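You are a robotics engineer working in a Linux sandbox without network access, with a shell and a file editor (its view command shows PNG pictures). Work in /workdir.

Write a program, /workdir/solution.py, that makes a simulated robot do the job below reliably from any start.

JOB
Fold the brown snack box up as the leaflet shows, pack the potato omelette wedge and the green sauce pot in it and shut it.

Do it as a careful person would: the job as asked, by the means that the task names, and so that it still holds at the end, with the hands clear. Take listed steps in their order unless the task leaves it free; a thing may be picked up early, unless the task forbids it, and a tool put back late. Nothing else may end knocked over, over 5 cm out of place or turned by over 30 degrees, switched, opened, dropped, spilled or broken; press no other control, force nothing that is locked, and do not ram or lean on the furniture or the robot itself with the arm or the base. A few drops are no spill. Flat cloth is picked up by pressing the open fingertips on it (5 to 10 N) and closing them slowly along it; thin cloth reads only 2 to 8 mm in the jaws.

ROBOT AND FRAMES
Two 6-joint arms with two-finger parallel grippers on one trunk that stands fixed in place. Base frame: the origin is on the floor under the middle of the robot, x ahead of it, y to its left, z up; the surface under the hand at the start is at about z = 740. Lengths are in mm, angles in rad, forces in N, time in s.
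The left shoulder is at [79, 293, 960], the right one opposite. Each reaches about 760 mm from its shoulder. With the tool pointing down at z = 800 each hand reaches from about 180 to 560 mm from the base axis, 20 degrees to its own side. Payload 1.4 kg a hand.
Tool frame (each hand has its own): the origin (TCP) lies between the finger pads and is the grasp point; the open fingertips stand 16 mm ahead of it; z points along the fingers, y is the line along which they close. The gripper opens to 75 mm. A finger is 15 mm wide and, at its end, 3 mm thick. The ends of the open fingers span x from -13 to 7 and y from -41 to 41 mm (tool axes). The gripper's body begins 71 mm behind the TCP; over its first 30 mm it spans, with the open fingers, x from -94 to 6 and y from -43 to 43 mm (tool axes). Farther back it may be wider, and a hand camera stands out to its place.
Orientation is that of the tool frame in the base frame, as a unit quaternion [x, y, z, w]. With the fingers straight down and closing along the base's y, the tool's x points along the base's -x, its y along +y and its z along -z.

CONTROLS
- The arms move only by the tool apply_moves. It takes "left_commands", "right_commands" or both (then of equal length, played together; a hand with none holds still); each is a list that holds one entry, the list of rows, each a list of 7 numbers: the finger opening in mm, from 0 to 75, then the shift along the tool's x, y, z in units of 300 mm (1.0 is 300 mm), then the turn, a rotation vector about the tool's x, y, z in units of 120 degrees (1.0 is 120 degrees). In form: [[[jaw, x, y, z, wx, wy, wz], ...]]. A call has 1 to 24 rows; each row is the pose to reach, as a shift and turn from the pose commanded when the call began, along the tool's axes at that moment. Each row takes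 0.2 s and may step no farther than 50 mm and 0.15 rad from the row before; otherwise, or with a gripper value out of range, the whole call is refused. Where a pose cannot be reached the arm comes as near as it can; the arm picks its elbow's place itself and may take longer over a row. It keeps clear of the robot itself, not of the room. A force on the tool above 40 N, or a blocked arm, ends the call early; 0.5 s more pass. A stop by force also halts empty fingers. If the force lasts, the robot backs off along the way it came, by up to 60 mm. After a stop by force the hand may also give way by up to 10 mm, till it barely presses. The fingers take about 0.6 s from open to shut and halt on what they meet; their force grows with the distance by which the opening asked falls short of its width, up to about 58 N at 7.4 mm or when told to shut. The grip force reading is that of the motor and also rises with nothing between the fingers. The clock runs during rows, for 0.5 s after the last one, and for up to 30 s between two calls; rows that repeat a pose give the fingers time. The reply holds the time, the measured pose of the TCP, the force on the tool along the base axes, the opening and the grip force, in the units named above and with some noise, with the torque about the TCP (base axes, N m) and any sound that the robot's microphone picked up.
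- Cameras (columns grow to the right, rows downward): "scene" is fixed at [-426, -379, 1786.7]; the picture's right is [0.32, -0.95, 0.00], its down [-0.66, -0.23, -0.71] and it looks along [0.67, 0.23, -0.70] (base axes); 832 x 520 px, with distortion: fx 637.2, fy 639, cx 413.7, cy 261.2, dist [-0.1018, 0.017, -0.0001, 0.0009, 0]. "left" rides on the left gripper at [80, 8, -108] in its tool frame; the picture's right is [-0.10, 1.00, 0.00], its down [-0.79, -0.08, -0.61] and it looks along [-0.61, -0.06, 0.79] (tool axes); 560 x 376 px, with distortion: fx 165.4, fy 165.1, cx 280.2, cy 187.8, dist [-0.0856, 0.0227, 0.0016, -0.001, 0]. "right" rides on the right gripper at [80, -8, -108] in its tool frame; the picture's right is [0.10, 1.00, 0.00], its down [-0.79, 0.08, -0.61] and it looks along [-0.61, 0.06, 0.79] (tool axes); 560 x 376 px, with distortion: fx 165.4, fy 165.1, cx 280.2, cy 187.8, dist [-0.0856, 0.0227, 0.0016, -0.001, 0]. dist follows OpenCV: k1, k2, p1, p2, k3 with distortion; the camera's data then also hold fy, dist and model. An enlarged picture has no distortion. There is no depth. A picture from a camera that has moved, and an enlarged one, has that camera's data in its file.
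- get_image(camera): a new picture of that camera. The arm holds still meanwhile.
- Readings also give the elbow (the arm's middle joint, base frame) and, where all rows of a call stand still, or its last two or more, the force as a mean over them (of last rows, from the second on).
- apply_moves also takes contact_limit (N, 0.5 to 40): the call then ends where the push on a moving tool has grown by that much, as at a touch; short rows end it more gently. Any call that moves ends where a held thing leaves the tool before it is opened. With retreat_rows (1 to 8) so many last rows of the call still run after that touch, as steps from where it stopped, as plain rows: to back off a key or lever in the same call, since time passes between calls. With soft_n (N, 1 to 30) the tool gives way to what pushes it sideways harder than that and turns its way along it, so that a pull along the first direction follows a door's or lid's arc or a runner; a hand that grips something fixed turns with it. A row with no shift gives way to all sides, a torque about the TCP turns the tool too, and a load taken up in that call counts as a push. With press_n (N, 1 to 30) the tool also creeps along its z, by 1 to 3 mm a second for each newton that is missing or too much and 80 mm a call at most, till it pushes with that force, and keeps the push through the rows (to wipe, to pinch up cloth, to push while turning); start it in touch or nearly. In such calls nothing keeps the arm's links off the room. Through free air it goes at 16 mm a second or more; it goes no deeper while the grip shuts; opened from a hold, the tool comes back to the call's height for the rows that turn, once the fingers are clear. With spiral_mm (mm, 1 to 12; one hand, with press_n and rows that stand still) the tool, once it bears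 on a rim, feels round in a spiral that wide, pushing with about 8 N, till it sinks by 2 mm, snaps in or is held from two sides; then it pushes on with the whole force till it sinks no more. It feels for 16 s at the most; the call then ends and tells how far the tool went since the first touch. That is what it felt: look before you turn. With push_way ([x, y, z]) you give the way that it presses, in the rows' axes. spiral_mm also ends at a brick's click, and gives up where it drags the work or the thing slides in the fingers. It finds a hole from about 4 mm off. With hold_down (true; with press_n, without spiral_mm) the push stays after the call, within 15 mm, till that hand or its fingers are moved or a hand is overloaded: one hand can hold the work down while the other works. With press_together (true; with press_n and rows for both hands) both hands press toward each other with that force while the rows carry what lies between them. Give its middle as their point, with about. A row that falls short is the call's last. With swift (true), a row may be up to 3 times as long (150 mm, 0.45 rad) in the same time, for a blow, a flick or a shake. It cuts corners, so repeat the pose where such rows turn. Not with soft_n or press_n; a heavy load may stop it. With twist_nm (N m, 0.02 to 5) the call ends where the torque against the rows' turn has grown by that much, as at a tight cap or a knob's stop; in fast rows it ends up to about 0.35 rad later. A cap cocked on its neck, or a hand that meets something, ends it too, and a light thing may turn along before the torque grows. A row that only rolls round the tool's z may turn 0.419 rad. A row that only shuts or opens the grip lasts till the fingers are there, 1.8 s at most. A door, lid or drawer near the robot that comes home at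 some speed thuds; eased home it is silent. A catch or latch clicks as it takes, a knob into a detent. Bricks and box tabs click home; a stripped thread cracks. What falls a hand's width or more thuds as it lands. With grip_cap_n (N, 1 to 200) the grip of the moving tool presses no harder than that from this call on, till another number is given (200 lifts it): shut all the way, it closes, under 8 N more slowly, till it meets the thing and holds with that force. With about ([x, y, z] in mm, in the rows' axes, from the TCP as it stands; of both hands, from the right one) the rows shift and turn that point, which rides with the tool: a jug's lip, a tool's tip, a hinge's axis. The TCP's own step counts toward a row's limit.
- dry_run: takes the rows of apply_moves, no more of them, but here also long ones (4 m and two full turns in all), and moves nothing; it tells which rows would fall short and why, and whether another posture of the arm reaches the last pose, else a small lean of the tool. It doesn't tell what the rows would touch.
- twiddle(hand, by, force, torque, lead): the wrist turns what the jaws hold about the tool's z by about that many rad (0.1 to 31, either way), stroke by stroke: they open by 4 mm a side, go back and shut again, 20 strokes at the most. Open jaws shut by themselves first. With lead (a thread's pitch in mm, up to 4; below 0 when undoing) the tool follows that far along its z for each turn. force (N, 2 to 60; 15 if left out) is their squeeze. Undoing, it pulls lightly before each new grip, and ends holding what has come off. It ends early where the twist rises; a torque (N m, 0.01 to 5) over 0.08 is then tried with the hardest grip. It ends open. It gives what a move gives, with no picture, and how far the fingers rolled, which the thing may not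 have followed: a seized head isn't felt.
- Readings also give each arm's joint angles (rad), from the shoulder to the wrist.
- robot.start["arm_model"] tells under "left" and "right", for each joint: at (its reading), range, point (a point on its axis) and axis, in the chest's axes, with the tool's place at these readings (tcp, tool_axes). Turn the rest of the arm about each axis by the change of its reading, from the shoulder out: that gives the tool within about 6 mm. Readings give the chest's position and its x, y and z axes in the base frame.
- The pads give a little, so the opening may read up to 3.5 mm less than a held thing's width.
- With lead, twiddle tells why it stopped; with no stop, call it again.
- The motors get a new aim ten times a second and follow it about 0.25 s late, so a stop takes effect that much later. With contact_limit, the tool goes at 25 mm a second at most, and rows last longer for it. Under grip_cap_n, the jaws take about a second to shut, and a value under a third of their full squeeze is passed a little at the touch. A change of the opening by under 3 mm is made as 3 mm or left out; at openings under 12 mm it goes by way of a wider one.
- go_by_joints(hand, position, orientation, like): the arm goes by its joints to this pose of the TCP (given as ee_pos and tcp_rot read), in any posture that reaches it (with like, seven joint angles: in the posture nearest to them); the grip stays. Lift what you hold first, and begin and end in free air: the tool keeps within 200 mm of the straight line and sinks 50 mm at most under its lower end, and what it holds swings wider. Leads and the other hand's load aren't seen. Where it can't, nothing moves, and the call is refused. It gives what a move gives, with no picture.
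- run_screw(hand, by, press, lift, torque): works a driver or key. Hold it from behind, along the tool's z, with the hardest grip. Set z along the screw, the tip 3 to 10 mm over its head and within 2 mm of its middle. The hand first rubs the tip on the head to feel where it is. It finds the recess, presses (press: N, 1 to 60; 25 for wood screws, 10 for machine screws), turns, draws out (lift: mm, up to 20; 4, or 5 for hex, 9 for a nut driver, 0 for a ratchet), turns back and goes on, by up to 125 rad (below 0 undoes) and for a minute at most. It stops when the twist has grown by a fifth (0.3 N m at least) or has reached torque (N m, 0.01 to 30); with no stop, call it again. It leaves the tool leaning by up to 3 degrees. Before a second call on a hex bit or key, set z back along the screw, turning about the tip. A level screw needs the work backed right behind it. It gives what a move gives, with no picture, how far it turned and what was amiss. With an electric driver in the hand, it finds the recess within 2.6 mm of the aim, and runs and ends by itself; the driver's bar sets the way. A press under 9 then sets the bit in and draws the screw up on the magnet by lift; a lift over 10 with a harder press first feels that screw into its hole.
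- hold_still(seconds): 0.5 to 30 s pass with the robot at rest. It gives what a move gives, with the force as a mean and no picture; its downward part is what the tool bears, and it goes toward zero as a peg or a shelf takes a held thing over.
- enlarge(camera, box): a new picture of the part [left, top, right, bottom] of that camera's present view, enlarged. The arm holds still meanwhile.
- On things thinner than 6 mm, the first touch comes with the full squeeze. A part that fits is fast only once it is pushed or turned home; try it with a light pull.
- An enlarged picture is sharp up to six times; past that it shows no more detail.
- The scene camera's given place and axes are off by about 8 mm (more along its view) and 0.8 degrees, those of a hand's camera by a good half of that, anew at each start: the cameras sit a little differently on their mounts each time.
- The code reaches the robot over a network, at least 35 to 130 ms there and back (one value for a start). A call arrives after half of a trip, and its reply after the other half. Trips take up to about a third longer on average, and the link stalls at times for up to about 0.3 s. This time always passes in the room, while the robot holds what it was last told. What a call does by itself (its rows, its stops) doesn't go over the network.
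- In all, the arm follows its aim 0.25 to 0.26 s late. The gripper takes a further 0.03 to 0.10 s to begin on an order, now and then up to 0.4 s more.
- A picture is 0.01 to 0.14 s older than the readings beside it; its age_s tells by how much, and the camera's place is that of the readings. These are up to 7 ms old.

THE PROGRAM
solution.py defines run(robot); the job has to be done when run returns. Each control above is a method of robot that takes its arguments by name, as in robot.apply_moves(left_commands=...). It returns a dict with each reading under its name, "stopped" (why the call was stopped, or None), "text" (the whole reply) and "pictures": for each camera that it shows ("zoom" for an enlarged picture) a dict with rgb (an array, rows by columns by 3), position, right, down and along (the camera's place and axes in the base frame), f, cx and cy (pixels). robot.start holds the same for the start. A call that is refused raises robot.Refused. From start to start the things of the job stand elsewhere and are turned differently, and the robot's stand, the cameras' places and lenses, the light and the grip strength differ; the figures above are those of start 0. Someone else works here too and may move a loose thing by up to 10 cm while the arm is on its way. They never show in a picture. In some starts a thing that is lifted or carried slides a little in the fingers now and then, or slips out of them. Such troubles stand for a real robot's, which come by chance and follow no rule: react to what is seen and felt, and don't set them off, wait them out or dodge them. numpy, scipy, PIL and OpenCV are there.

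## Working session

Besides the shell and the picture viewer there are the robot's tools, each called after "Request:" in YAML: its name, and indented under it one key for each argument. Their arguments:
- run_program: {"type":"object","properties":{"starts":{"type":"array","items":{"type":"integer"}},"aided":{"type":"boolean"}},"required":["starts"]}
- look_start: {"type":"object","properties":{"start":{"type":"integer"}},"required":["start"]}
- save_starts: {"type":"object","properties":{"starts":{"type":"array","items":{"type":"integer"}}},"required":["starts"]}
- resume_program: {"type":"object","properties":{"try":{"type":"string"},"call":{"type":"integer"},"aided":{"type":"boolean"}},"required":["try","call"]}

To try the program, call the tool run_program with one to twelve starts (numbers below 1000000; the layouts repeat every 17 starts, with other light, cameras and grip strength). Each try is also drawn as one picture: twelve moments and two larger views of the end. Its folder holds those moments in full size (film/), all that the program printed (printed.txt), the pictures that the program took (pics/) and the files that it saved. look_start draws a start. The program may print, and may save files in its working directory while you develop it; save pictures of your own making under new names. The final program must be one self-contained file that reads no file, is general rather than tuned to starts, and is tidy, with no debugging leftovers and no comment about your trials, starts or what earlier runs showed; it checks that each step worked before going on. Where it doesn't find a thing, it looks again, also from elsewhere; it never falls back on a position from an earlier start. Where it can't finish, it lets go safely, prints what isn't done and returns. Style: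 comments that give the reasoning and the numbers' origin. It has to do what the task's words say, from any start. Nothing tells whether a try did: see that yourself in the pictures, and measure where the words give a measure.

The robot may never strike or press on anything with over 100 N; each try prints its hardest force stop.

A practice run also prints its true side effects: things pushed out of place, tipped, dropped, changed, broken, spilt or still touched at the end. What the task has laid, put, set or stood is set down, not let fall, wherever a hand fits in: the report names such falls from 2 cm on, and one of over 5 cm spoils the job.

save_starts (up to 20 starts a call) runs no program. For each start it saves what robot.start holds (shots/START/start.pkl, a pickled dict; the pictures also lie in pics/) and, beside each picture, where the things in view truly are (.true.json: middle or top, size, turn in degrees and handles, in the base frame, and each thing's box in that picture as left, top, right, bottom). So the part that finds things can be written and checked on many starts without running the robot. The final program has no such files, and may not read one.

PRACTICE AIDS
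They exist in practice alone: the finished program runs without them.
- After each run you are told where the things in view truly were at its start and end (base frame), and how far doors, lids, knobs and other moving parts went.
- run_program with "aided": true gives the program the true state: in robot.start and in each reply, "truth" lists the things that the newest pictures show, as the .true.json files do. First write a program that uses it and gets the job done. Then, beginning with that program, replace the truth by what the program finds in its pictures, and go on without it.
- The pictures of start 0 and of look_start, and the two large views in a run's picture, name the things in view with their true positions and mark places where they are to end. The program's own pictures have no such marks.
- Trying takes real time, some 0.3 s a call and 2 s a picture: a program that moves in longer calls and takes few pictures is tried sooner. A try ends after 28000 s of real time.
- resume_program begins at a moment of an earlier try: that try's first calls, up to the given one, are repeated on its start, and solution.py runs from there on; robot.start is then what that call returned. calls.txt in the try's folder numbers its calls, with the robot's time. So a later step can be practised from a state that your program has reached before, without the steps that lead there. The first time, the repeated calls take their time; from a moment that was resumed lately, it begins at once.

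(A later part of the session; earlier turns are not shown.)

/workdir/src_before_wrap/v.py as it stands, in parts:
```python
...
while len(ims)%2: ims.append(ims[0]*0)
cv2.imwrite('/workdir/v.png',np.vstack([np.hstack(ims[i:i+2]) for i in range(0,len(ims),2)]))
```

Request:
run_program:
  starts: [102,104,105,107,109,110,112,113,115,117]

```text
start 102: the program ran to its end; ended at 1289 s after 613 calls; force stops 0; side effects: sb tortilla was dropped, not set down; potato omelette wedge was let fall 6 cm into its place; picture: runs/079_start102/film.png
truly, at the start (base frame, mm): brown snack box middle [408.0, -17.0, 741.0], turned 139.0 degrees; potato omelette wedge middle [696.0, 27.0, 752.0], turned -152.0 degrees; brown snack box inside top [407.0, -18.0, 742.0], turned 139.0 degrees; green sauce pot middle [537.0, 131.0, 754.0], turned 98.0 degrees; brown snack box lid middle [288.0, -156.0, 741.0], turned to 0.0 degrees (shut 90.0, open 0.0); brown snack box back wall middle [347.0, -88.0, 741.0], turned to -0.0 degrees (shut 90.0, open 0.0); brown snack box lid flap middle [233.0, -220.0, 741.0], turned to 0.0 degrees (shut 90.0, open 0.0); brown snack box left side wall middle [493.0, -90.0, 741.0], turned to -0.0 degrees (shut 90.0, open 0.0); brown snack box right side wall middle [323.0, 56.0, 741.0], turned to -0.0 degrees (shut 90.0, open 0.0); leaflet middle [520.0, -425.0, 873.0], turned -129.0 degrees; brown snack box left ear middle [550.0, -22.0, 741.0], turned to -0.0 degrees (shut 90.0, open 0.0); brown snack box front wall middle [468.0, 54.0, 741.0], turned to -0.0 degrees (shut 90.0, open 0.0); brown snack box wall top middle [490.0, 79.0, 741.0], turned to -0.0 degrees (shut 90.0, open 0.0); brown snack box right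 ear middle [381.0, 123.0, 741.0], turned to -0.0 degrees (shut 90.0, open 0.0); brown snack box inner wall middle [512.0, 104.0, 741.0], turned to -0.0 degrees (shut 90.0, open 0.0)
truly, at the end (base frame, mm): brown snack box middle [376.0, -36.0, 741.0], turned 161.0 degrees; potato omelette wedge middle [501.0, 170.0, 754.0], turned 172.0 degrees; brown snack box inside top [375.0, -37.0, 742.0], turned 161.0 degrees; green sauce pot middle [341.0, -34.0, 754.0], turned -86.0 degrees; brown snack box lid flap middle [347.0, -121.0, 917.0], turned to 94.3 degrees (shut 90.0, open 0.0); brown snack box lid middle [347.0, -119.0, 855.0], turned to -28.3 degrees (shut 90.0, open 0.0); leaflet middle [520.0, -425.0, 873.0], turned -129.0 degrees; brown snack box back wall middle [356.0, -94.0, 772.0], turned to 91.0 degrees (shut 90.0, open 0.0); brown snack box wall top middle [395.0, 21.0, 803.0], turned to 87.3 degrees (shut 90.0, open 0.0); brown snack box right ear middle [347.0, 37.0, 772.0], turned to 89.6 degrees (shut 90.0, open 0.0); brown snack box left side wall middle [452.0, -62.0, 772.0], turned to 89.9 degrees (shut 90.0, open 0.0); brown snack box right side wall middle [299.0, -10.0, 772.0], turned to 90.2 degrees (shut 90.0, open 0.0); brown snack box front wall middle [396.0, 23.0, 772.0], turned to 89.6 degrees (shut 90.0, open 0.0); brown snack box inner wall middle [394.0, 18.0, 773.0], turned to 92.0 degrees (shut 90.0, open 0.0)
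truly, parts that move: brown snack box lid turns from 90 (shut) to 0 (open) degrees: 0 at the start, -28.3 to 11.9 on the way, -28.3 at the end; brown snack box back wall turns from 90 (shut) to 0 (open) degrees: -0 at the start, -0.4 to 91.5 on the way, 91 at the end; brown snack box lid flap turns from 90 (shut) to 0 (open) degrees: 0 at the start, 0 to 170.8 on the way, 94.3 at the end; brown snack box left side wall turns from 90 (shut) to 0 (open) degrees: -0 at the start, -0 to 156.2 on the way, 89.9 at the end; brown snack box right side wall turns from 90 (shut) to 0 (open) degrees: -0 at the start, -0 to 152.8 on the way, 90.2 at the end; brown snack box left ear turns from 90 (shut) to 0 (open) degrees: -0 at the start, -39.6 to 156.3 on the way, 89.6 at the end; brown snack box front wall turns from 90 (shut) to 0 (open) degrees: -0 at the start, -0.1 to 90.5 on the way, 89.6 at the end; brown snack box wall top turns from 90 (shut) to 0 (open) degrees: -0 at the start, -0.3 to 92.2 on the way, 87.3 at the end
pack wedge: the box or the wedge is not where it was
pack wedge: the wedge is not between the fingers
pack wedge: the wedge is not where it was
pack wedge: the wedge is not where it was
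pack wedge: the wedge is not where it was
pack wedge: the wedge is not where it was
pack wedge: the wedge is not where it was
Not done: the wedge is not packed, the lid is not shut

start 104: the program ran to its end; ended at 1293 s after 538 calls; force stops 0; side effects: none; picture: runs/079_start104/film.png
truly, at the start (base frame, mm): brown snack box middle [471.0, -155.0, 741.0], turned -172.0 degrees; potato omelette wedge middle [572.0, 141.0, 752.0], turned 125.0 degrees; brown snack box inside top [471.0, -156.0, 742.0], turned -172.0 degrees; green sauce pot middle [442.0, 67.0, 752.0], turned 43.0 degrees; raw quail middle [471.0, 728.0, 771.0], turned -87.0 degrees; wooden spit handle middle [580.0, 720.0, 753.0], turned -90.0 degrees; brown snack box lid flap middle [507.0, -420.0, 741.0], turned to 0.0 degrees (shut 90.0, open 0.0); brown snack box lid middle [496.0, -336.0, 741.0], turned to -0.0 degrees (shut 90.0, open 0.0); raw quail middle [470.0, 854.0, 771.0], turned -95.0 degrees; steel quail tray middle [470.0, 855.0, 747.0], turned -90.0 degrees; brown snack box right side wall middle [360.0, -170.0, 741.0], turned to -0.0 degrees (shut 90.0, open 0.0); brown snack box back wall middle [484.0, -247.0, 741.0], turned to -0.0 degrees (shut 90.0, open 0.0)
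truly, at the end (base frame, mm): brown snack box middle [441.0, -56.0, 741.0], turned 167.0 degrees; potato omelette wedge middle [470.0, -78.0, 754.0], turned 139.0 degrees; brown snack box inside top [441.0, -58.0, 742.0], turned 167.0 degrees; green sauce pot middle [405.0, -51.0, 754.0], turned -137.0 degrees; brown snack box back wall middle [428.0, -116.0, 772.0], turned to 91.1 degrees (shut 90.0, open 0.0); brown snack box lid middle [441.0, -59.0, 803.0], turned to 88.8 degrees (shut 90.0, open 0.0); brown snack box right side wall middle [362.0, -39.0, 772.0], turned to 89.9 degrees (shut 90.0, open 0.0); brown snack box wall top middle [454.0, 2.0, 803.0], turned to 89.7 degrees (shut 90.0, open 0.0); brown snack box left side wall middle [520.0, -74.0, 772.0], turned to 89.9 degrees (shut 90.0, open 0.0); brown snack box lid flap middle [452.0, -8.0, 777.0], turned to 103.2 degrees (shut 90.0, open 0.0); brown snack box inner wall middle [453.0, -1.0, 772.0], turned to 89.6 degrees (shut 90.0, open 0.0); brown snack box front wall middle [455.0, 4.0, 772.0], turned to 89.5 degrees (shut 90.0, open 0.0)
truly, parts that move: brown snack box lid flap turns from 90 (shut) to 0 (open) degrees: 0 at the start, 0 to 172 on the way, 103.2 at the end; brown snack box lid turns from 90 (shut) to 0 (open) degrees: -0 at the start, -29.7 to 88.8 on the way, 88.8 at the end; brown snack box right side wall turns from 90 (shut) to 0 (open) degrees: -0 at the start, -0 to 150.6 on the way, 89.9 at the end; brown snack box back wall turns from 90 (shut) to 0 (open) degrees: -0 at the start, -0.8 to 91.4 on the way, 91.1 at the end; brown snack box right ear turns from 90 (shut) to 0 (open) degrees: -0 at the start, -21.8 to 163.7 on the way, 89.6 at the end; brown snack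 box front wall turns from 90 (shut) to 0 (open) degrees: -0 at the start, -0.1 to 90.5 on the way, 89.5 at the end; brown snack box inner wall turns from 90 (shut) to 0 (open) degrees: -0 at the start, -0.1 to 138.9 on the way, 89.6 at the end; brown snack box wall top turns from 90 (shut) to 0 (open) degrees: -0 at the start, -0.5 to 93.7 on the way, 89.7 at the end
pack wedge: the wedge is not where it was
Done.

start 105: the program ran to its end; ended at 995 s after 435 calls; force stops 0; side effects: none; picture: runs/079_start105/film.png
truly, at the start (base frame, mm): brown snack box middle [331.0, -57.0, 741.0], turned 120.0 degrees; potato omelette wedge middle [563.0, -10.0, 752.0], turned 91.0 degrees; brown snack box inside top [330.0, -58.0, 742.0], turned 120.0 degrees; green sauce pot middle [393.0, 93.0, 754.0], turned 102.0 degrees; brown snack box left side wall middle [386.0, -155.0, 741.0], turned to -0.0 degrees (shut 90.0, open 0.0); brown snack box left ear middle [463.0, -110.0, 741.0], turned to -0.0 degrees (shut 90.0, open 0.0); brown snack box back wall middle [250.0, -103.0, 741.0], turned to -0.0 degrees (shut 90.0, open 0.0); brown snack box right ear middle [353.0, 84.0, 741.0], turned to -0.0 degrees (shut 90.0, open 0.0); brown snack box right side wall middle [276.0, 40.0, 741.0], turned to -0.0 degrees (shut 90.0, open 0.0); brown snack box front wall middle [412.0, -11.0, 741.0], turned to -0.0 degrees (shut 90.0, open 0.0); brown snack box lid middle [172.0, -147.0, 741.0], turned to 0.0 degrees (shut 90.0, open 0.0); brown snack box wall top middle [441.0, 5.0, 741.0], turned to 0.0 degrees (shut 90.0, open 0.0); brown snack box inner wall middle [470.0, 21.0, 741.0], turned to 0.0 degrees (shut 90.0, open 0.0); brown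 snack box lid flap middle [98.0, -189.0, 741.0], turned to 0.0 degrees (shut 90.0, open 0.0); leaflet middle [472.0, -460.0, 873.0], turned -135.0 degrees
truly, at the end (base frame, mm): leaflet middle [472.0, -460.0, 873.0], turned -135.0 degrees; brown snack box back wall middle [337.0, -79.0, 772.0], turned to 91.1 degrees (shut 90.0, open 0.0); brown snack box wall top middle [387.0, 32.0, 803.0], turned to 88.4 degrees (shut 90.0, open 0.0); brown snack box lid middle [362.0, -25.0, 801.0], turned to 91.0 degrees (shut 90.0, open 0.0); brown snack box front wall middle [388.0, 34.0, 772.0], turned to 89.6 degrees (shut 90.0, open 0.0); brown snack box left side wall middle [437.0, -56.0, 772.0], turned to 89.8 degrees (shut 90.0, open 0.0); brown snack box inner wall middle [386.0, 29.0, 773.0], turned to 90.9 degrees (shut 90.0, open 0.0); brown snack box right side wall middle [288.0, 10.0, 772.0], turned to 89.8 degrees (shut 90.0, open 0.0)
truly, parts that move: brown snack box left side wall turns from 90 (shut) to 0 (open) degrees: -0 at the start, -0 to 153.7 on the way, 89.8 at the end; brown snack box left ear turns from 90 (shut) to 0 (open) degrees: -0 at the start, -28.1 to 157.5 on the way, 89.6 at the end; brown snack box back wall turns from 90 (shut) to 0 (open) degrees: -0 at the start, -0.5 to 91.4 on the way, 91.1 at the end; brown snack box right ear turns from 90 (shut) to 0 (open) degrees: -0 at the start, -28.1 to 160.5 on the way, 89.6 at the end; brown snack box right side wall turns from 90 (shut) to 0 (open) degrees: -0 at the start, -0 to 153.6 on the way, 89.8 at the end; brown snack box front wall turns from 90 (shut) to 0 (open) degrees: -0 at the start, -0.1 to 90.5 on the way, 89.6 at the end; brown snack box lid turns from 90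 (shut) to 0 (open) degrees: 0 at the start, -29.2 to 91 on the way, 91 at the end; brown snack box wall top turns from 90 (shut) to 0 (open) degrees: 0 at the start, -0.5 to 92.3 on the way, 88.4 at the end
Done.

start 107: the program ran to its end; ended at 1073 s after 430 calls; force stops 0; side effects: none; picture: runs/079_start107/film.png
truly, at the start (base frame, mm): brown snack box middle [435.0, -148.0, 741.0], turned 105.0 degrees; potato omelette wedge middle [709.0, -65.0, 752.0], turned -150.0 degrees; brown snack box inside top [433.0, -149.0, 742.0], turned 105.0 degrees; green sauce pot middle [635.0, 186.0, 752.0], turned 120.0 degrees; brown snack box lid middle [258.0, -195.0, 741.0], turned to -0.0 degrees (shut 90.0, open 0.0); brown snack box back wall middle [344.0, -172.0, 741.0], turned to -0.0 degrees (shut 90.0, open 0.0); brown snack box lid flap middle [176.0, -217.0, 741.0], turned to 0.0 degrees (shut 90.0, open 0.0); brown snack box right side wall middle [406.0, -40.0, 741.0], turned to -0.0 degrees (shut 90.0, open 0.0); brown snack box left side wall middle [463.0, -257.0, 741.0], turned to -0.0 degrees (shut 90.0, open 0.0); brown snack box front wall middle [525.0, -124.0, 741.0], turned to -0.0 degrees (shut 90.0, open 0.0); brown snack box right ear middle [492.0, -17.0, 741.0], turned to -0.0 degrees (shut 90.0, open 0.0); brown snack box left ear middle [549.0, -233.0, 741.0], turned to -0.0 degrees (shut 90.0, open 0.0); brown snack box wall top middle [557.0, -116.0, 741.0], turned to -0.0 degrees (shut 90.0, open 0.0); brown snack box inner wall middle [589.0, -107.0, 741.0], turned to -0.0 degrees (shut 90.0, open 0.0); leaflet middle [614.0, -383.0, 873.0], turned -147.0 degrees
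truly, at the end (base frame, mm): brown snack box middle [386.0, -58.0, 741.0], turned 156.0 degrees; green sauce pot middle [350.0, -51.0, 754.0], turned 36.0 degrees; brown snack box back wall middle [362.0, -114.0, 772.0], turned to 91.1 degrees (shut 90.0, open 0.0); brown snack box lid middle [385.0, -60.0, 801.0], turned to 90.5 degrees (shut 90.0, open 0.0); brown snack box left side wall middle [461.0, -90.0, 772.0], turned to 89.6 degrees (shut 90.0, open 0.0); leaflet middle [614.0, -383.0, 873.0], turned -147.0 degrees; brown snack box right side wall middle [312.0, -25.0, 772.0], turned to 89.6 degrees (shut 90.0, open 0.0); brown snack box right ear middle [363.0, 18.0, 772.0], turned to 89.6 degrees (shut 90.0, open 0.0); brown snack box wall top middle [410.0, -3.0, 803.0], turned to 84.8 degrees (shut 90.0, open 0.0); brown snack box inner wall middle [409.0, -5.0, 773.0], turned to 94.5 degrees (shut 90.0, open 0.0); brown snack box front wall middle [411.0, 0.0, 772.0], turned to 89.6 degrees (shut 90.0, open 0.0)
truly, parts that move: brown snack box lid turns from 90 (shut) to 0 (open) degrees: -0 at the start, -28.9 to 90.5 on the way, 90.5 at the end; brown snack box back wall turns from 90 (shut) to 0 (open) degrees: -0 at the start, -0.4 to 91.5 on the way, 91.1 at the end; brown snack box lid flap turns from 90 (shut) to 0 (open) degrees: 0 at the start, 0 to 172 on the way, 102.8 at the end; brown snack box right side wall turns from 90 (shut) to 0 (open) degrees: -0 at the start, -0 to 151.8 on the way, 89.6 at the end; brown snack box left side wall turns from 90 (shut) to 0 (open) degrees: -0 at the start, -0 to 153.2 on the way, 89.6 at the end; brown snack box front wall turns from 90 (shut) to 0 (open) degrees: -0 at the start, -0.1 to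 90.5 on the way, 89.6 at the end; brown snack box right ear turns from 90 (shut) to 0 (open) degrees: -0 at the start, -25.2 to 162.1 on the way, 89.6 at the end; brown snack box left ear turns from 90 (shut) to 0 (open) degrees: -0 at the start, -27.5 to 155 on the way, 89.6 at the end
Done.

start 109: the program ran to its end; ended at 968 s after 412 calls; force stops 0; side effects: none; picture: runs/079_start109/film.png
truly, at the start (base frame, mm): brown snack box middle [402.0, -202.0, 741.0], turned 162.0 degrees; potato omelette wedge middle [491.0, 206.0, 752.0], turned 57.0 degrees; brown snack box inside top [402.0, -203.0, 742.0], turned 162.0 degrees; green sauce pot middle [445.0, 81.0, 752.0], turned 163.0 degrees; brown snack box back wall middle [373.0, -290.0, 741.0], turned to -0.0 degrees (shut 90.0, open 0.0); brown snack box lid middle [344.0, -375.0, 741.0], turned to -0.0 degrees (shut 90.0, open 0.0); brown snack box right side wall middle [296.0, -166.0, 741.0], turned to -0.0 degrees (shut 90.0, open 0.0); brown snack box left side wall middle [508.0, -237.0, 741.0], turned to -0.0 degrees (shut 90.0, open 0.0); brown snack box front wall middle [431.0, -113.0, 741.0], turned to -0.0 degrees (shut 90.0, open 0.0); brown snack box right ear middle [324.0, -82.0, 741.0], turned to -0.0 degrees (shut 90.0, open 0.0); brown snack box lid flap middle [318.0, -456.0, 741.0], turned to 0.0 degrees (shut 90.0, open 0.0); brown snack box wall top middle [442.0, -82.0, 741.0], turned to -0.0 degrees (shut 90.0, open 0.0); brown snack box left ear middle [536.0, -152.0, 741.0], turned to -0.0 degrees (shut 90.0, open 0.0); brown snack box inner wall middle [452.0, -50.0, 741.0], turned to -0.0 degrees (shut 90.0, open 0.0); raw quail middle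 [371.0, 728.0, 771.0], turned -87.0 degrees; wooden spit handle middle [480.0, 720.0, 753.0], turned -90.0 degrees
truly, at the end (base frame, mm): brown snack box middle [411.0, -44.0, 741.0], turned 153.0 degrees; green sauce pot middle [379.0, -32.0, 754.0], turned -43.0 degrees; brown snack box back wall middle [383.0, -99.0, 772.0], turned to 91.1 degrees (shut 90.0, open 0.0); brown snack box lid middle [410.0, -46.0, 803.0], turned to 88.6 degrees (shut 90.0, open 0.0); brown snack box left side wall middle [483.0, -81.0, 772.0], turned to 89.9 degrees (shut 90.0, open 0.0); brown snack box wall top middle [438.0, 9.0, 803.0], turned to 87.2 degrees (shut 90.0, open 0.0); brown snack box right side wall middle [338.0, -8.0, 772.0], turned to 89.9 degrees (shut 90.0, open 0.0); brown snack box front wall middle [439.0, 11.0, 772.0], turned to 89.5 degrees (shut 90.0, open 0.0); brown snack box lid flap middle [433.0, 1.0, 778.0], turned to 102.8 degrees (shut 90.0, open 0.0); brown snack box inner wall middle [437.0, 7.0, 773.0], turned to 92.1 degrees (shut 90.0, open 0.0)
truly, parts that move: brown snack box back wall turns from 90 (shut) to 0 (open) degrees: -0 at the start, -0.4 to 91.5 on the way, 91.1 at the end; brown snack box lid turns from 90 (shut) to 0 (open) degrees: -0 at the start, -29.5 to 88.6 on the way, 88.6 at the end; brown snack box right side wall turns from 90 (shut) to 0 (open) degrees: -0 at the start, -0 to 151.4 on the way, 89.9 at the end; brown snack box left side wall turns from 90 (shut) to 0 (open) degrees: -0 at the start, -0 to 154.8 on the way, 89.9 at the end; brown snack box front wall turns from 90 (shut) to 0 (open) degrees: -0 at the start, -0.1 to 90.5 on the way, 89.5 at the end; brown snack box right ear turns from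 90 (shut) to 0 (open) degrees: -0 at the start, -24 to 162.4 on the way, 89.6 at the end; brown snack box lid flap turns from 90 (shut) to 0 (open) degrees: 0 at the start, 0 to 172 on the way, 102.8 at the end; brown snack box wall top turns from 90 (shut) to 0 (open) degrees: -0 at the start, -0.6 to 91.9 on the way, 87.2 at the end
Done.

start 110: the program ran to its end; ended at 1174 s after 500 calls; force stops 0; side effects: none; picture: runs/079_start110/film.png
truly, at the start (base frame, mm): brown snack box middle [432.0, -111.0, 741.0], turned 177.0 degrees; potato omelette wedge middle [556.0, 153.0, 752.0], turned -171.0 degrees; brown snack box inside top [432.0, -112.0, 742.0], turned 177.0 degrees; green sauce pot middle [393.0, 127.0, 752.0], turned 123.0 degrees; raw quail middle [420.0, 678.0, 771.0], turned -87.0 degrees; brown snack box lid flap middle [418.0, -378.0, 741.0], turned to 0.0 degrees (shut 90.0, open 0.0); wooden spit handle middle [530.0, 670.0, 753.0], turned -90.0 degrees; brown snack box lid middle [422.0, -293.0, 741.0], turned to -0.0 degrees (shut 90.0, open 0.0); raw quail middle [420.0, 804.0, 771.0], turned -95.0 degrees; steel quail tray middle [420.0, 805.0, 747.0], turned -90.0 degrees; brown snack box back wall middle [427.0, -204.0, 741.0], turned to -0.0 degrees (shut 90.0, open 0.0); brown snack box right side wall middle [320.0, -105.0, 741.0], turned to -0.0 degrees (shut 90.0, open 0.0)
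truly, at the end (base frame, mm): brown snack box middle [416.0, -90.0, 741.0], turned 147.0 degrees; brown snack box back wall middle [382.0, -142.0, 772.0], turned to 91.1 degrees (shut 90.0, open 0.0); brown snack box lid middle [414.0, -92.0, 802.0], turned to 90.3 degrees (shut 90.0, open 0.0); brown snack box left side wall middle [484.0, -133.0, 772.0], turned to 89.9 degrees (shut 90.0, open 0.0); brown snack box right side wall middle [348.0, -46.0, 772.0], turned to 91.2 degrees (shut 90.0, open 0.0); brown snack box wall top middle [448.0, -39.0, 803.0], turned to 89.8 degrees (shut 90.0, open 0.0); brown snack box inner wall middle [446.0, -42.0, 772.0], turned to 89.5 degrees (shut 90.0, open 0.0); brown snack box front wall middle [449.0, -37.0, 772.0], turned to 89.5 degrees (shut 90.0, open 0.0)
truly, parts that move: brown snack box lid flap turns from 90 (shut) to 0 (open) degrees: 0 at the start, 0 to 172 on the way, 102.8 at the end; brown snack box lid turns from 90 (shut) to 0 (open) degrees: -0 at the start, -28.6 to 90.3 on the way, 90.3 at the end; brown snack box back wall turns from 90 (shut) to 0 (open) degrees: -0 at the start, -1.1 to 91.5 on the way, 91.1 at the end; brown snack box right side wall turns from 90 (shut) to 0 (open) degrees: -0 at the start, -0 to 151.3 on the way, 91.2 at the end; brown snack box inner wall turns from 90 (shut) to 0 (open) degrees: -0 at the start, -0.3 to 142 on the way, 89.5 at the end; brown snack box right ear turns from 90 (shut) to 0 (open) degrees: -0 at the start, -24 to 162.3 on the way, 89.6 at the end; brown snack box wall top turns from 90 (shut) to 0 (open) degrees: -0 at the start, -0.3 to 94 on the way, 89.8 at the end; brown snack box front wall turns from 90 (shut) to 0 (open) degrees: -0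 at the start, -0.1 to 90.5 on the way, 89.5 at the end
raise_lid: the box is not where it was
Done.

start 112: the program ran to its end; ended at 947 s after 390 calls; force stops 0; side effects: none; picture: runs/079_start112/film.png
truly, at the start (base frame, mm): brown snack box middle [429.0, -144.0, 741.0], turned 150.0 degrees; potato omelette wedge middle [667.0, 98.0, 752.0], turned 39.0 degrees; brown snack box inside top [428.0, -145.0, 742.0], turned 150.0 degrees; green sauce pot middle [485.0, 135.0, 752.0], turned -53.0 degrees; brown snack box back wall middle [383.0, -225.0, 741.0], turned to -0.0 degrees (shut 90.0, open 0.0); brown snack box right side wall middle [331.0, -88.0, 741.0], turned to -0.0 degrees (shut 90.0, open 0.0); brown snack box lid middle [339.0, -303.0, 741.0], turned to -0.0 degrees (shut 90.0, open 0.0); brown snack box front wall middle [475.0, -62.0, 741.0], turned to -0.0 degrees (shut 90.0, open 0.0); brown snack box right ear middle [375.0, -11.0, 741.0], turned to -0.0 degrees (shut 90.0, open 0.0); brown snack box left side wall middle [526.0, -199.0, 741.0], turned to -0.0 degrees (shut 90.0, open 0.0); brown snack box wall top middle [491.0, -33.0, 741.0], turned to -0.0 degrees (shut 90.0, open 0.0); brown snack box left ear middle [570.0, -121.0, 741.0], turned to -0.0 degrees (shut 90.0, open 0.0); brown snack box inner wall middle [507.0, -5.0, 741.0], turned to -0.0 degrees (shut 90.0, open 0.0); brown snack box lid flap middle [297.0, -377.0, 741.0], turned to 0.0 degrees (shut 90.0, open 0.0); leaflet middle [682.0, -372.0, 873.0], turned -135.0 degrees
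truly, at the end (base frame, mm): brown snack box middle [407.0, -47.0, 741.0], turned 157.0 degrees; brown snack box back wall middle [382.0, -104.0, 772.0], turned to 91.1 degrees (shut 90.0, open 0.0); brown snack box lid middle [406.0, -50.0, 799.0], turned to 92.5 degrees (shut 90.0, open 0.0); brown snack box left side wall middle [481.0, -79.0, 772.0], turned to 89.8 degrees (shut 90.0, open 0.0); brown snack box right ear middle [383.0, 28.0, 772.0], turned to 89.6 degrees (shut 90.0, open 0.0); brown snack box right side wall middle [332.0, -15.0, 772.0], turned to 89.8 degrees (shut 90.0, open 0.0); brown snack box wall top middle [430.0, 8.0, 803.0], turned to 87.3 degrees (shut 90.0, open 0.0); brown snack box front wall middle [431.0, 10.0, 772.0], turned to 89.6 degrees (shut 90.0, open 0.0); brown snack box inner wall middle [429.0, 5.0, 773.0], turned to 92.1 degrees (shut 90.0, open 0.0); leaflet middle [682.0, -372.0, 873.0], turned -135.0 degrees
truly, parts that move: brown snack box back wall turns from 90 (shut) to 0 (open) degrees: -0 at the start, -0.2 to 91.4 on the way, 91.1 at the end; brown snack box right side wall turns from 90 (shut) to 0 (open) degrees: -0 at the start, -0 to 153.1 on the way, 89.8 at the end; brown snack box lid turns from 90 (shut) to 0 (open) degrees: -0 at the start, -28 to 92.5 on the way, 92.5 at the end; brown snack box front wall turns from 90 (shut) to 0 (open) degrees: -0 at the start, -0.1 to 90.5 on the way, 89.6 at the end; brown snack box right ear turns from 90 (shut) to 0 (open) degrees: -0 at the start, -27.5 to 163.2 on the way, 89.6 at the end; brown snack box left side wall turns from 90 (shut) to 0 (open) degrees: -0 at the start, -0 to 156.4 on the way, 89.8 at the end; brown snack box wall top turns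 from 90 (shut) to 0 (open) degrees: -0 at the start, -0.3 to 91.9 on the way, 87.3 at the end; brown snack box left ear turns from 90 (shut) to 0 (open) degrees: -0 at the start, -41.2 to 162.2 on the way, 89.6 at the end
Done.

start 113: the program ran to its end; ended at 1167 s after 498 calls; force stops 0; side effects: none; picture: runs/079_start113/film.png
truly, at the start (base frame, mm): brown snack box middle [351.0, -175.0, 741.0], turned 151.0 degrees; potato omelette wedge middle [581.0, -121.0, 752.0], turned 85.0 degrees; brown snack box inside top [350.0, -176.0, 742.0], turned 151.0 degrees; green sauce pot middle [357.0, 27.0, 754.0], turned -16.0 degrees; brown snack box right ear middle [297.0, -43.0, 741.0], turned to -0.0 degrees (shut 90.0, open 0.0); brown snack box right side wall middle [253.0, -120.0, 741.0], turned to 0.0 degrees (shut 90.0, open 0.0); brown snack box wall top middle [413.0, -65.0, 741.0], turned to -0.0 degrees (shut 90.0, open 0.0); brown snack box inner wall middle [429.0, -36.0, 741.0], turned to -0.0 degrees (shut 90.0, open 0.0); brown snack box front wall middle [397.0, -94.0, 741.0], turned to -0.0 degrees (shut 90.0, open 0.0); brown snack box back wall middle [305.0, -257.0, 741.0], turned to 0.0 degrees (shut 90.0, open 0.0); brown snack box lid middle [261.0, -335.0, 741.0], turned to 0.0 degrees (shut 90.0, open 0.0); brown snack box left side wall middle [448.0, -231.0, 741.0], turned to -0.0 degrees (shut 90.0, open 0.0); leaflet middle [431.0, -473.0, 873.0], turned -146.0 degrees; brown snack box lid flap middle [219.0, -409.0, 741.0], turned to 0.0 degrees (shut 90.0, open 0.0); brown snack box left ear middle [492.0, -153.0, 741.0], turned to -0.0 degrees (shut 90.0, open 0.0)
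truly, at the end (base frame, mm): brown snack box middle [403.0, -47.0, 741.0], turned 157.0 degrees; leaflet middle [431.0, -473.0, 873.0], turned -146.0 degrees; brown snack box back wall middle [379.0, -103.0, 772.0], turned to 91.1 degrees (shut 90.0, open 0.0); brown snack box lid middle [402.0, -49.0, 799.0], turned to 92.8 degrees (shut 90.0, open 0.0); brown snack box left side wall middle [478.0, -79.0, 772.0], turned to 89.4 degrees (shut 90.0, open 0.0); brown snack box right side wall middle [329.0, -15.0, 772.0], turned to 89.8 degrees (shut 90.0, open 0.0); brown snack box right ear middle [379.0, 28.0, 772.0], turned to 89.6 degrees (shut 90.0, open 0.0); brown snack box wall top middle [427.0, 8.0, 803.0], turned to 86.9 degrees (shut 90.0, open 0.0); brown snack box front wall middle [428.0, 10.0, 772.0], turned to 89.6 degrees (shut 90.0, open 0.0); brown snack box inner wall middle [426.0, 6.0, 773.0], turned to 92.4 degrees (shut 90.0, open 0.0)
truly, parts that move: brown snack box right ear turns from 90 (shut) to 0 (open) degrees: -0 at the start, -27.5 to 161.8 on the way, 89.6 at the end; brown snack box right side wall turns from 90 (shut) to 0 (open) degrees: 0 at the start, 0 to 153.4 on the way, 89.8 at the end; brown snack box wall top turns from 90 (shut) to 0 (open) degrees: -0 at the start, -0.7 to 89.8 on the way, 86.9 at the end; brown snack box inner wall turns from 90 (shut) to 0 (open) degrees: -0 at the start, -0 to 139.6 on the way, 92.4 at the end; brown snack box front wall turns from 90 (shut) to 0 (open) degrees: -0 at the start, -0.1 to 90.4 on the way, 89.6 at the end; brown snack box back wall turns from 90 (shut) to 0 (open) degrees: 0 at the start, -0.7 to 91.4 on the way, 91.1 at the end; brown snack box lid turns from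 90 (shut) to 0 (open) degrees: 0 at the start, -30.2 to 92.8 on the way, 92.8 at the end; brown snack box left side wall turns from 90 (shut) to 0 (open) degrees: -0 at the start, -0 to 155.7 on the way, 89.4 at the end
Done.

start 115: the program ran to its end; ended at 1156 s after 488 calls; force stops 1, the hardest at 40 N; side effects: none; picture: runs/079_start115/film.png
truly, at the start (base frame, mm): brown snack box middle [340.0, -87.0, 741.0], turned 136.0 degrees; potato omelette wedge middle [528.0, 88.0, 752.0], turned 19.0 degrees; brown snack box inside top [339.0, -87.0, 742.0], turned 136.0 degrees; green sauce pot middle [706.0, 96.0, 752.0], turned 118.0 degrees; brown snack box back wall middle [274.0, -153.0, 741.0], turned to -0.0 degrees (shut 90.0, open 0.0); brown snack box left side wall middle [420.0, -165.0, 741.0], turned to -0.0 degrees (shut 90.0, open 0.0); brown snack box right side wall middle [259.0, -8.0, 741.0], turned to -0.0 degrees (shut 90.0, open 0.0); brown snack box right ear middle [322.0, 55.0, 741.0], turned to -0.0 degrees (shut 90.0, open 0.0); brown snack box lid middle [212.0, -217.0, 741.0], turned to -0.0 degrees (shut 90.0, open 0.0); brown snack box front wall middle [405.0, -20.0, 741.0], turned to -0.0 degrees (shut 90.0, open 0.0); brown snack box wall top middle [428.0, 4.0, 741.0], turned to -0.0 degrees (shut 90.0, open 0.0); brown snack box left ear middle [482.0, -101.0, 741.0], turned to -0.0 degrees (shut 90.0, open 0.0); brown snack box inner wall middle [451.0, 28.0, 741.0], turned to -0.0 degrees (shut 90.0, open 0.0); brown snack box lid flap middle [152.0, -278.0, 741.0], turned to 0.0 degrees (shut 90.0, open 0.0); leaflet middle [439.0, -477.0, 873.0], turned -156.0 degrees
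truly, at the end (base frame, mm): brown snack box middle [397.0, -16.0, 741.0], turned 157.0 degrees; brown snack box inside top [397.0, -17.0, 742.0], turned 157.0 degrees; leaflet middle [439.0, -477.0, 873.0], turned -156.0 degrees; brown snack box back wall middle [373.0, -73.0, 772.0], turned to 91.0 degrees (shut 90.0, open 0.0); brown snack box wall top middle [421.0, 39.0, 803.0], turned to 91.4 degrees (shut 90.0, open 0.0); brown snack box lid middle [396.0, -18.0, 799.0], turned to 93.0 degrees (shut 90.0, open 0.0); brown snack box front wall middle [421.0, 41.0, 772.0], turned to 89.6 degrees (shut 90.0, open 0.0); brown snack box right side wall middle [323.0, 15.0, 772.0], turned to 89.9 degrees (shut 90.0, open 0.0); brown snack box inner wall middle [419.0, 37.0, 772.0], turned to 87.9 degrees (shut 90.0, open 0.0); brown snack box lid flap middle [416.0, 28.0, 769.0], turned to 102.7 degrees (shut 90.0, open 0.0); brown snack box left side wall middle [472.0, -47.0, 772.0], turned to 89.9 degrees (shut 90.0, open 0.0)
truly, parts that move: brown snack box back wall turns from 90 (shut) to 0 (open) degrees: -0 at the start, -0.4 to 91.4 on the way, 91 at the end; brown snack box left side wall turns from 90 (shut) to 0 (open) degrees: -0 at the start, -0 to 160.7 on the way, 89.9 at the end; brown snack box right side wall turns from 90 (shut) to 0 (open) degrees: -0 at the start, -0 to 153.7 on the way, 89.9 at the end; brown snack box right ear turns from 90 (shut) to 0 (open) degrees: -0 at the start, -29.1 to 163.7 on the way, 89.6 at the end; brown snack box lid turns from 90 (shut) to 0 (open) degrees: -0 at the start, -29.9 to 93 on the way, 93 at the end; brown snack box front wall turns from 90 (shut) to 0 (open) degrees: -0 at the start, -0.1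 to 90.5 on the way, 89.6 at the end; brown snack box wall top turns from 90 (shut) to 0 (open) degrees: -0 at the start, -0.4 to 94 on the way, 91.4 at the end; brown snack box left ear turns from 90 (shut) to 0 (open) degrees: -0 at the start, -57.8 to 158.6 on the way, 89.6 at the end
lift wall+: a move fell short (stopped in row 14 (right hand): the force on the tool passed its limit at 40 N (the readings are from after the stop))
Done.

start 117: the program ran to its end; ended at 972 s after 412 calls; force stops 0; side effects: none; picture: runs/079_start117/film.png
truly, at the start (base frame, mm): brown snack box middle [378.0, -58.0, 741.0], turned 154.0 degrees; potato omelette wedge middle [493.0, 197.0, 752.0], turned 100.0 degrees; brown snack box inside top [377.0, -59.0, 742.0], turned 154.0 degrees; green sauce pot middle [610.0, -80.0, 752.0], turned 157.0 degrees; brown snack box back wall middle [336.0, -142.0, 741.0], turned to -0.0 degrees (shut 90.0, open 0.0); brown snack box right side wall middle [277.0, -9.0, 741.0], turned to -0.0 degrees (shut 90.0, open 0.0); brown snack box lid middle [297.0, -222.0, 741.0], turned to -0.0 degrees (shut 90.0, open 0.0); brown snack box front wall middle [419.0, 25.0, 741.0], turned to -0.0 degrees (shut 90.0, open 0.0); brown snack box left side wall middle [478.0, -108.0, 741.0], turned to -0.0 degrees (shut 90.0, open 0.0); brown snack box right ear middle [317.0, 71.0, 741.0], turned to -0.0 degrees (shut 90.0, open 0.0); brown snack box wall top middle [434.0, 55.0, 741.0], turned to -0.0 degrees (shut 90.0, open 0.0); brown snack box lid flap middle [259.0, -298.0, 741.0], turned to 0.0 degrees (shut 90.0, open 0.0); brown snack box left ear middle [517.0, -28.0, 741.0], turned to -0.0 degrees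 (shut 90.0, open 0.0); brown snack box inner wall middle [448.0, 85.0, 741.0], turned to -0.0 degrees (shut 90.0, open 0.0); leaflet middle [475.0, -439.0, 873.0], turned -132.0 degrees
truly, at the end (base frame, mm): brown snack box middle [292.0, -29.0, 741.0], turned 174.0 degrees; brown snack box inside top [291.0, -30.0, 742.0], turned 174.0 degrees; leaflet middle [475.0, -439.0, 873.0], turned -132.0 degrees; brown snack box back wall middle [285.0, -91.0, 772.0], turned to 91.0 degrees (shut 90.0, open 0.0); brown snack box wall top middle [298.0, 30.0, 803.0], turned to 85.8 degrees (shut 90.0, open 0.0); brown snack box lid middle [291.0, -32.0, 799.0], turned to 93.0 degrees (shut 90.0, open 0.0); brown snack box front wall middle [298.0, 33.0, 772.0], turned to 89.6 degrees (shut 90.0, open 0.0); brown snack box right ear middle [246.0, 36.0, 772.0], turned to 89.6 degrees (shut 90.0, open 0.0); brown snack box inner wall middle [298.0, 28.0, 773.0], turned to 93.5 degrees (shut 90.0, open 0.0); brown snack box left side wall middle [372.0, -38.0, 772.0], turned to 89.7 degrees (shut 90.0, open 0.0); brown snack box lid flap middle [297.0, 18.0, 769.0], turned to 102.7 degrees (shut 90.0, open 0.0); brown snack box right side wall middle [211.0, -21.0, 772.0], turned to 89.7 degrees (shut 90.0, open 0.0)
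truly, parts that move: brown snack box back wall turns from 90 (shut) to 0 (open) degrees: -0 at the start, -0.3 to 91.5 on the way, 91 at the end; brown snack box right side wall turns from 90 (shut) to 0 (open) degrees: -0 at the start, -0 to 153.5 on the way, 89.7 at the end; brown snack box lid turns from 90 (shut) to 0 (open) degrees: -0 at the start, -29.2 to 93 on the way, 93 at the end; brown snack box front wall turns from 90 (shut) to 0 (open) degrees: -0 at the start, -0.1 to 90.5 on the way, 89.6 at the end; brown snack box left side wall turns from 90 (shut) to 0 (open) degrees: -0 at the start, -0 to 156 on the way, 89.7 at the end; brown snack box right ear turns from 90 (shut) to 0 (open) degrees: -0 at the start, -27.6 to 163.2 on the way, 89.6 at the end; brown snack box wall top turns from 90 (shut) to 0 (open) degrees: -0 at the start, -0.7 to 89.8 on the way, 85.8 at the end; brown snack box lid flap turns from 90 (shut) to 0 (open) degrees: 0 at the start, 0 to 172 on the way, 102.7 at the end
pack wedge: the wedge is not where it was
Done.
```

```bash
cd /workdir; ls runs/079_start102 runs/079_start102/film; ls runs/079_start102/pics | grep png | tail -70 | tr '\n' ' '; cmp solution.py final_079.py
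```

```text
runs/079_start102:
calls.txt
film
film.png
pics
printed.txt
solution.py

runs/079_start102/film:
00_0s.png
01_40s.png
02_83s.png
03_131s.png
04_196s.png
05_280s.png
06_447s.png
07_626s.png
08_825s.png
09_966s.png
10_1131s.png
11_1289s.png
432_right.png 434_right.png 438_left.png 440_left.png 447_left.png 454_left.png 457_right.png 459_right.png 472_right.png 478_left.png 480_left.png 482_left.png 485_right.png 487_right.png 489_right.png 492_left.png 494_left.png 496_left.png 499_right.png 501_right.png 503_right.png 507_left.png 509_left.png 511_left.png 514_right.png 516_right.png 518_right.png 521_left.png 523_left.png 556_left.png 558_left.png 560_left.png 563_right.png 565_right.png 567_right.png 570_left.png 576_left.png 578_left.png 580_left.png 583_right.png 585_right.png 587_right.png 591_left.png 597_left.png 599_left.png 601_left.png 604_right.png 606_right.png 608_right.png 611_left.png 617_left.png 619_left.png 621_left.png 624_right.png 626_right.png 628_right.png 631_left.png 637_left.png 639_left.png 641_left.png 645_right.png 647_right.png 649_right.png 652_left.png 658_left.png 660_left.png 662_left.png 665_right.png 667_right.png 669_right.png 
```

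View /workdir/runs/079_start102/film.png

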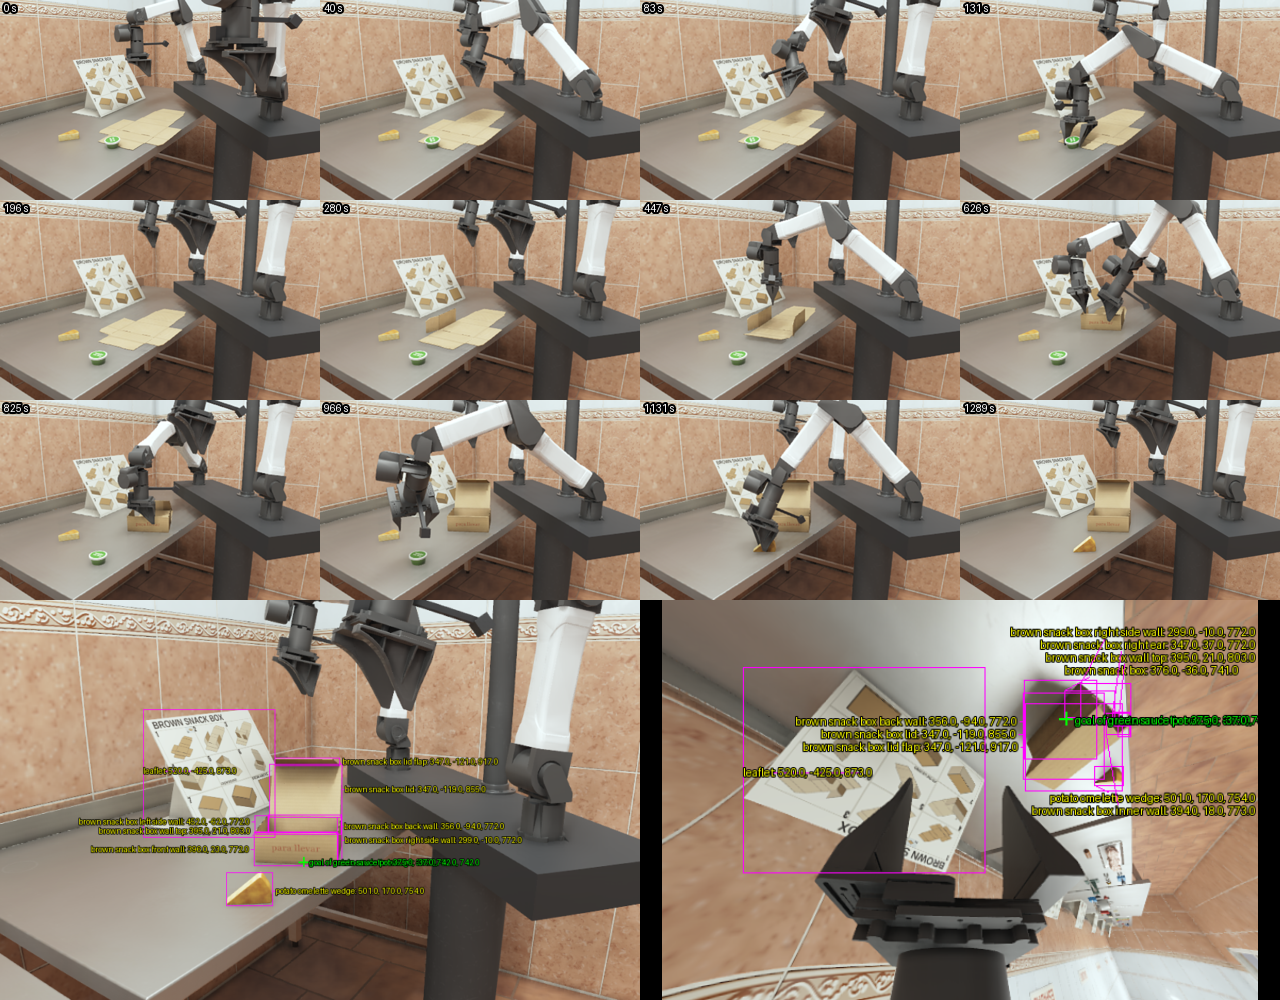

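```bash
cd /workdir/runs/079_start102; wc -l calls.txt; sed -n 1,3p calls.txt | cut -c1-200; awk '$1+0>=395 && $1+0<=450' calls.txt | cut -c1-160; ls pics | grep png | awk -F_ '$1>400 && $1<500' | tr '\n' ' '
```

```text
613 calls.txt
1 0.8 s go_by_joints
2 2.7 s apply_moves
3 5.3 s apply_moves
395 984.0 s get_image
396 986.0 s apply_moves
397 988.0 s apply_moves
398 989.4 s apply_moves
399 991.5 s apply_moves
400 994.9 s apply_moves
401 998.3 s apply_moves
402 998.3 s get_image
403 1002.1 s apply_moves
404 1006.5 s apply_moves
405 1006.6 s get_image
406 1008.9 s apply_moves
407 1009.0 s get_image
408 1010.6 s apply_moves
409 1012.4 s apply_moves
410 1014.4 s apply_moves
411 1015.7 s apply_moves
412 1018.1 s apply_moves
413 1019.4 s apply_moves
414 1021.6 s apply_moves
415 1022.9 s apply_moves
416 1025.1 s apply_moves
417 1027.3 s apply_moves
418 1030.9 s apply_moves
419 1030.9 s get_image
420 1031.7 s apply_moves
421 1033.2 s apply_moves
422 1034.7 s apply_moves
423 1038.7 s apply_moves
424 1040.1 s apply_moves
425 1040.1 s get_image
426 1042.1 s apply_moves
427 1042.1 s get_image
428 1043.7 s apply_moves
429 1043.7 s get_image
430 1046.5 s apply_moves
431 1047.7 s apply_moves
432 1047.7 s get_image
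433 1049.7 s apply_moves
434 1049.8 s get_image
435 1051.3 s apply_moves
436 1051.4 s get_image
437 1054.2 s apply_moves
438 1057.4 s apply_moves
439 1057.4 s get_image
440 1059.4 s apply_moves
441 1059.5 s get_image
442 1061.1 s apply_moves
443 1061.1 s get_image
444 1063.9 s apply_moves
445 1064.8 s apply_moves
446 1064.9 s get_image
447 1067.0 s apply_moves
448 1067.0 s get_image
449 1068.6 s apply_moves
450 1068.6 s get_image
402_right.png 405_right.png 409_right.png 415_right.png 417_right.png 421_right.png 432_right.png 434_right.png 438_left.png 440_left.png 447_left.png 454_left.png 457_right.png 459_right.png 472_right.png 478_left.png 480_left.png 482_left.png 485_right.png 487_right.png 489_right.png 492_left.png 494_left.png 496_left.png 499_right.png 
```

```bash
cd /workdir; cat > pm.py <<'E'
# python pm.py RUN from to : montage of the program's pictures between these calls
import sys,os,cv2,numpy as np
run='/workdir/runs/'+sys.argv[1]; a,b=map(int,sys.argv[2:4]); cols=int(sys.argv[4]) if len(sys.argv)>4 else 3
calls=[l.split() for l in open(run+'/calls.txt') if 'get_image' in l]
pics=sorted([p for p in os.listdir(run+'/pics') if p.endswith('png') and not p.startswith('000')],key=lambda p:int(p.split('_')[0]))
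print(len(calls),len(pics)); ims=[]
for c,p in zip(calls,pics):
    if a<=int(c[0])<=b:
        im=cv2.imread(run+'/pics/'+p); cv2.putText(im,f'call {c[0]} {c[1]}s {p}',(4,18),0,.6,(0,0,255),2); ims.append(im)
while len(ims)%cols: ims.append(ims[0]*0)
cv2.imwrite('/workdir/v.png',np.vstack([np.hstack(ims[i:i+cols]) for i in range(0,len(ims),cols)]))
E
python pm.py 079_start102 400 425
```

```text
154 154
```

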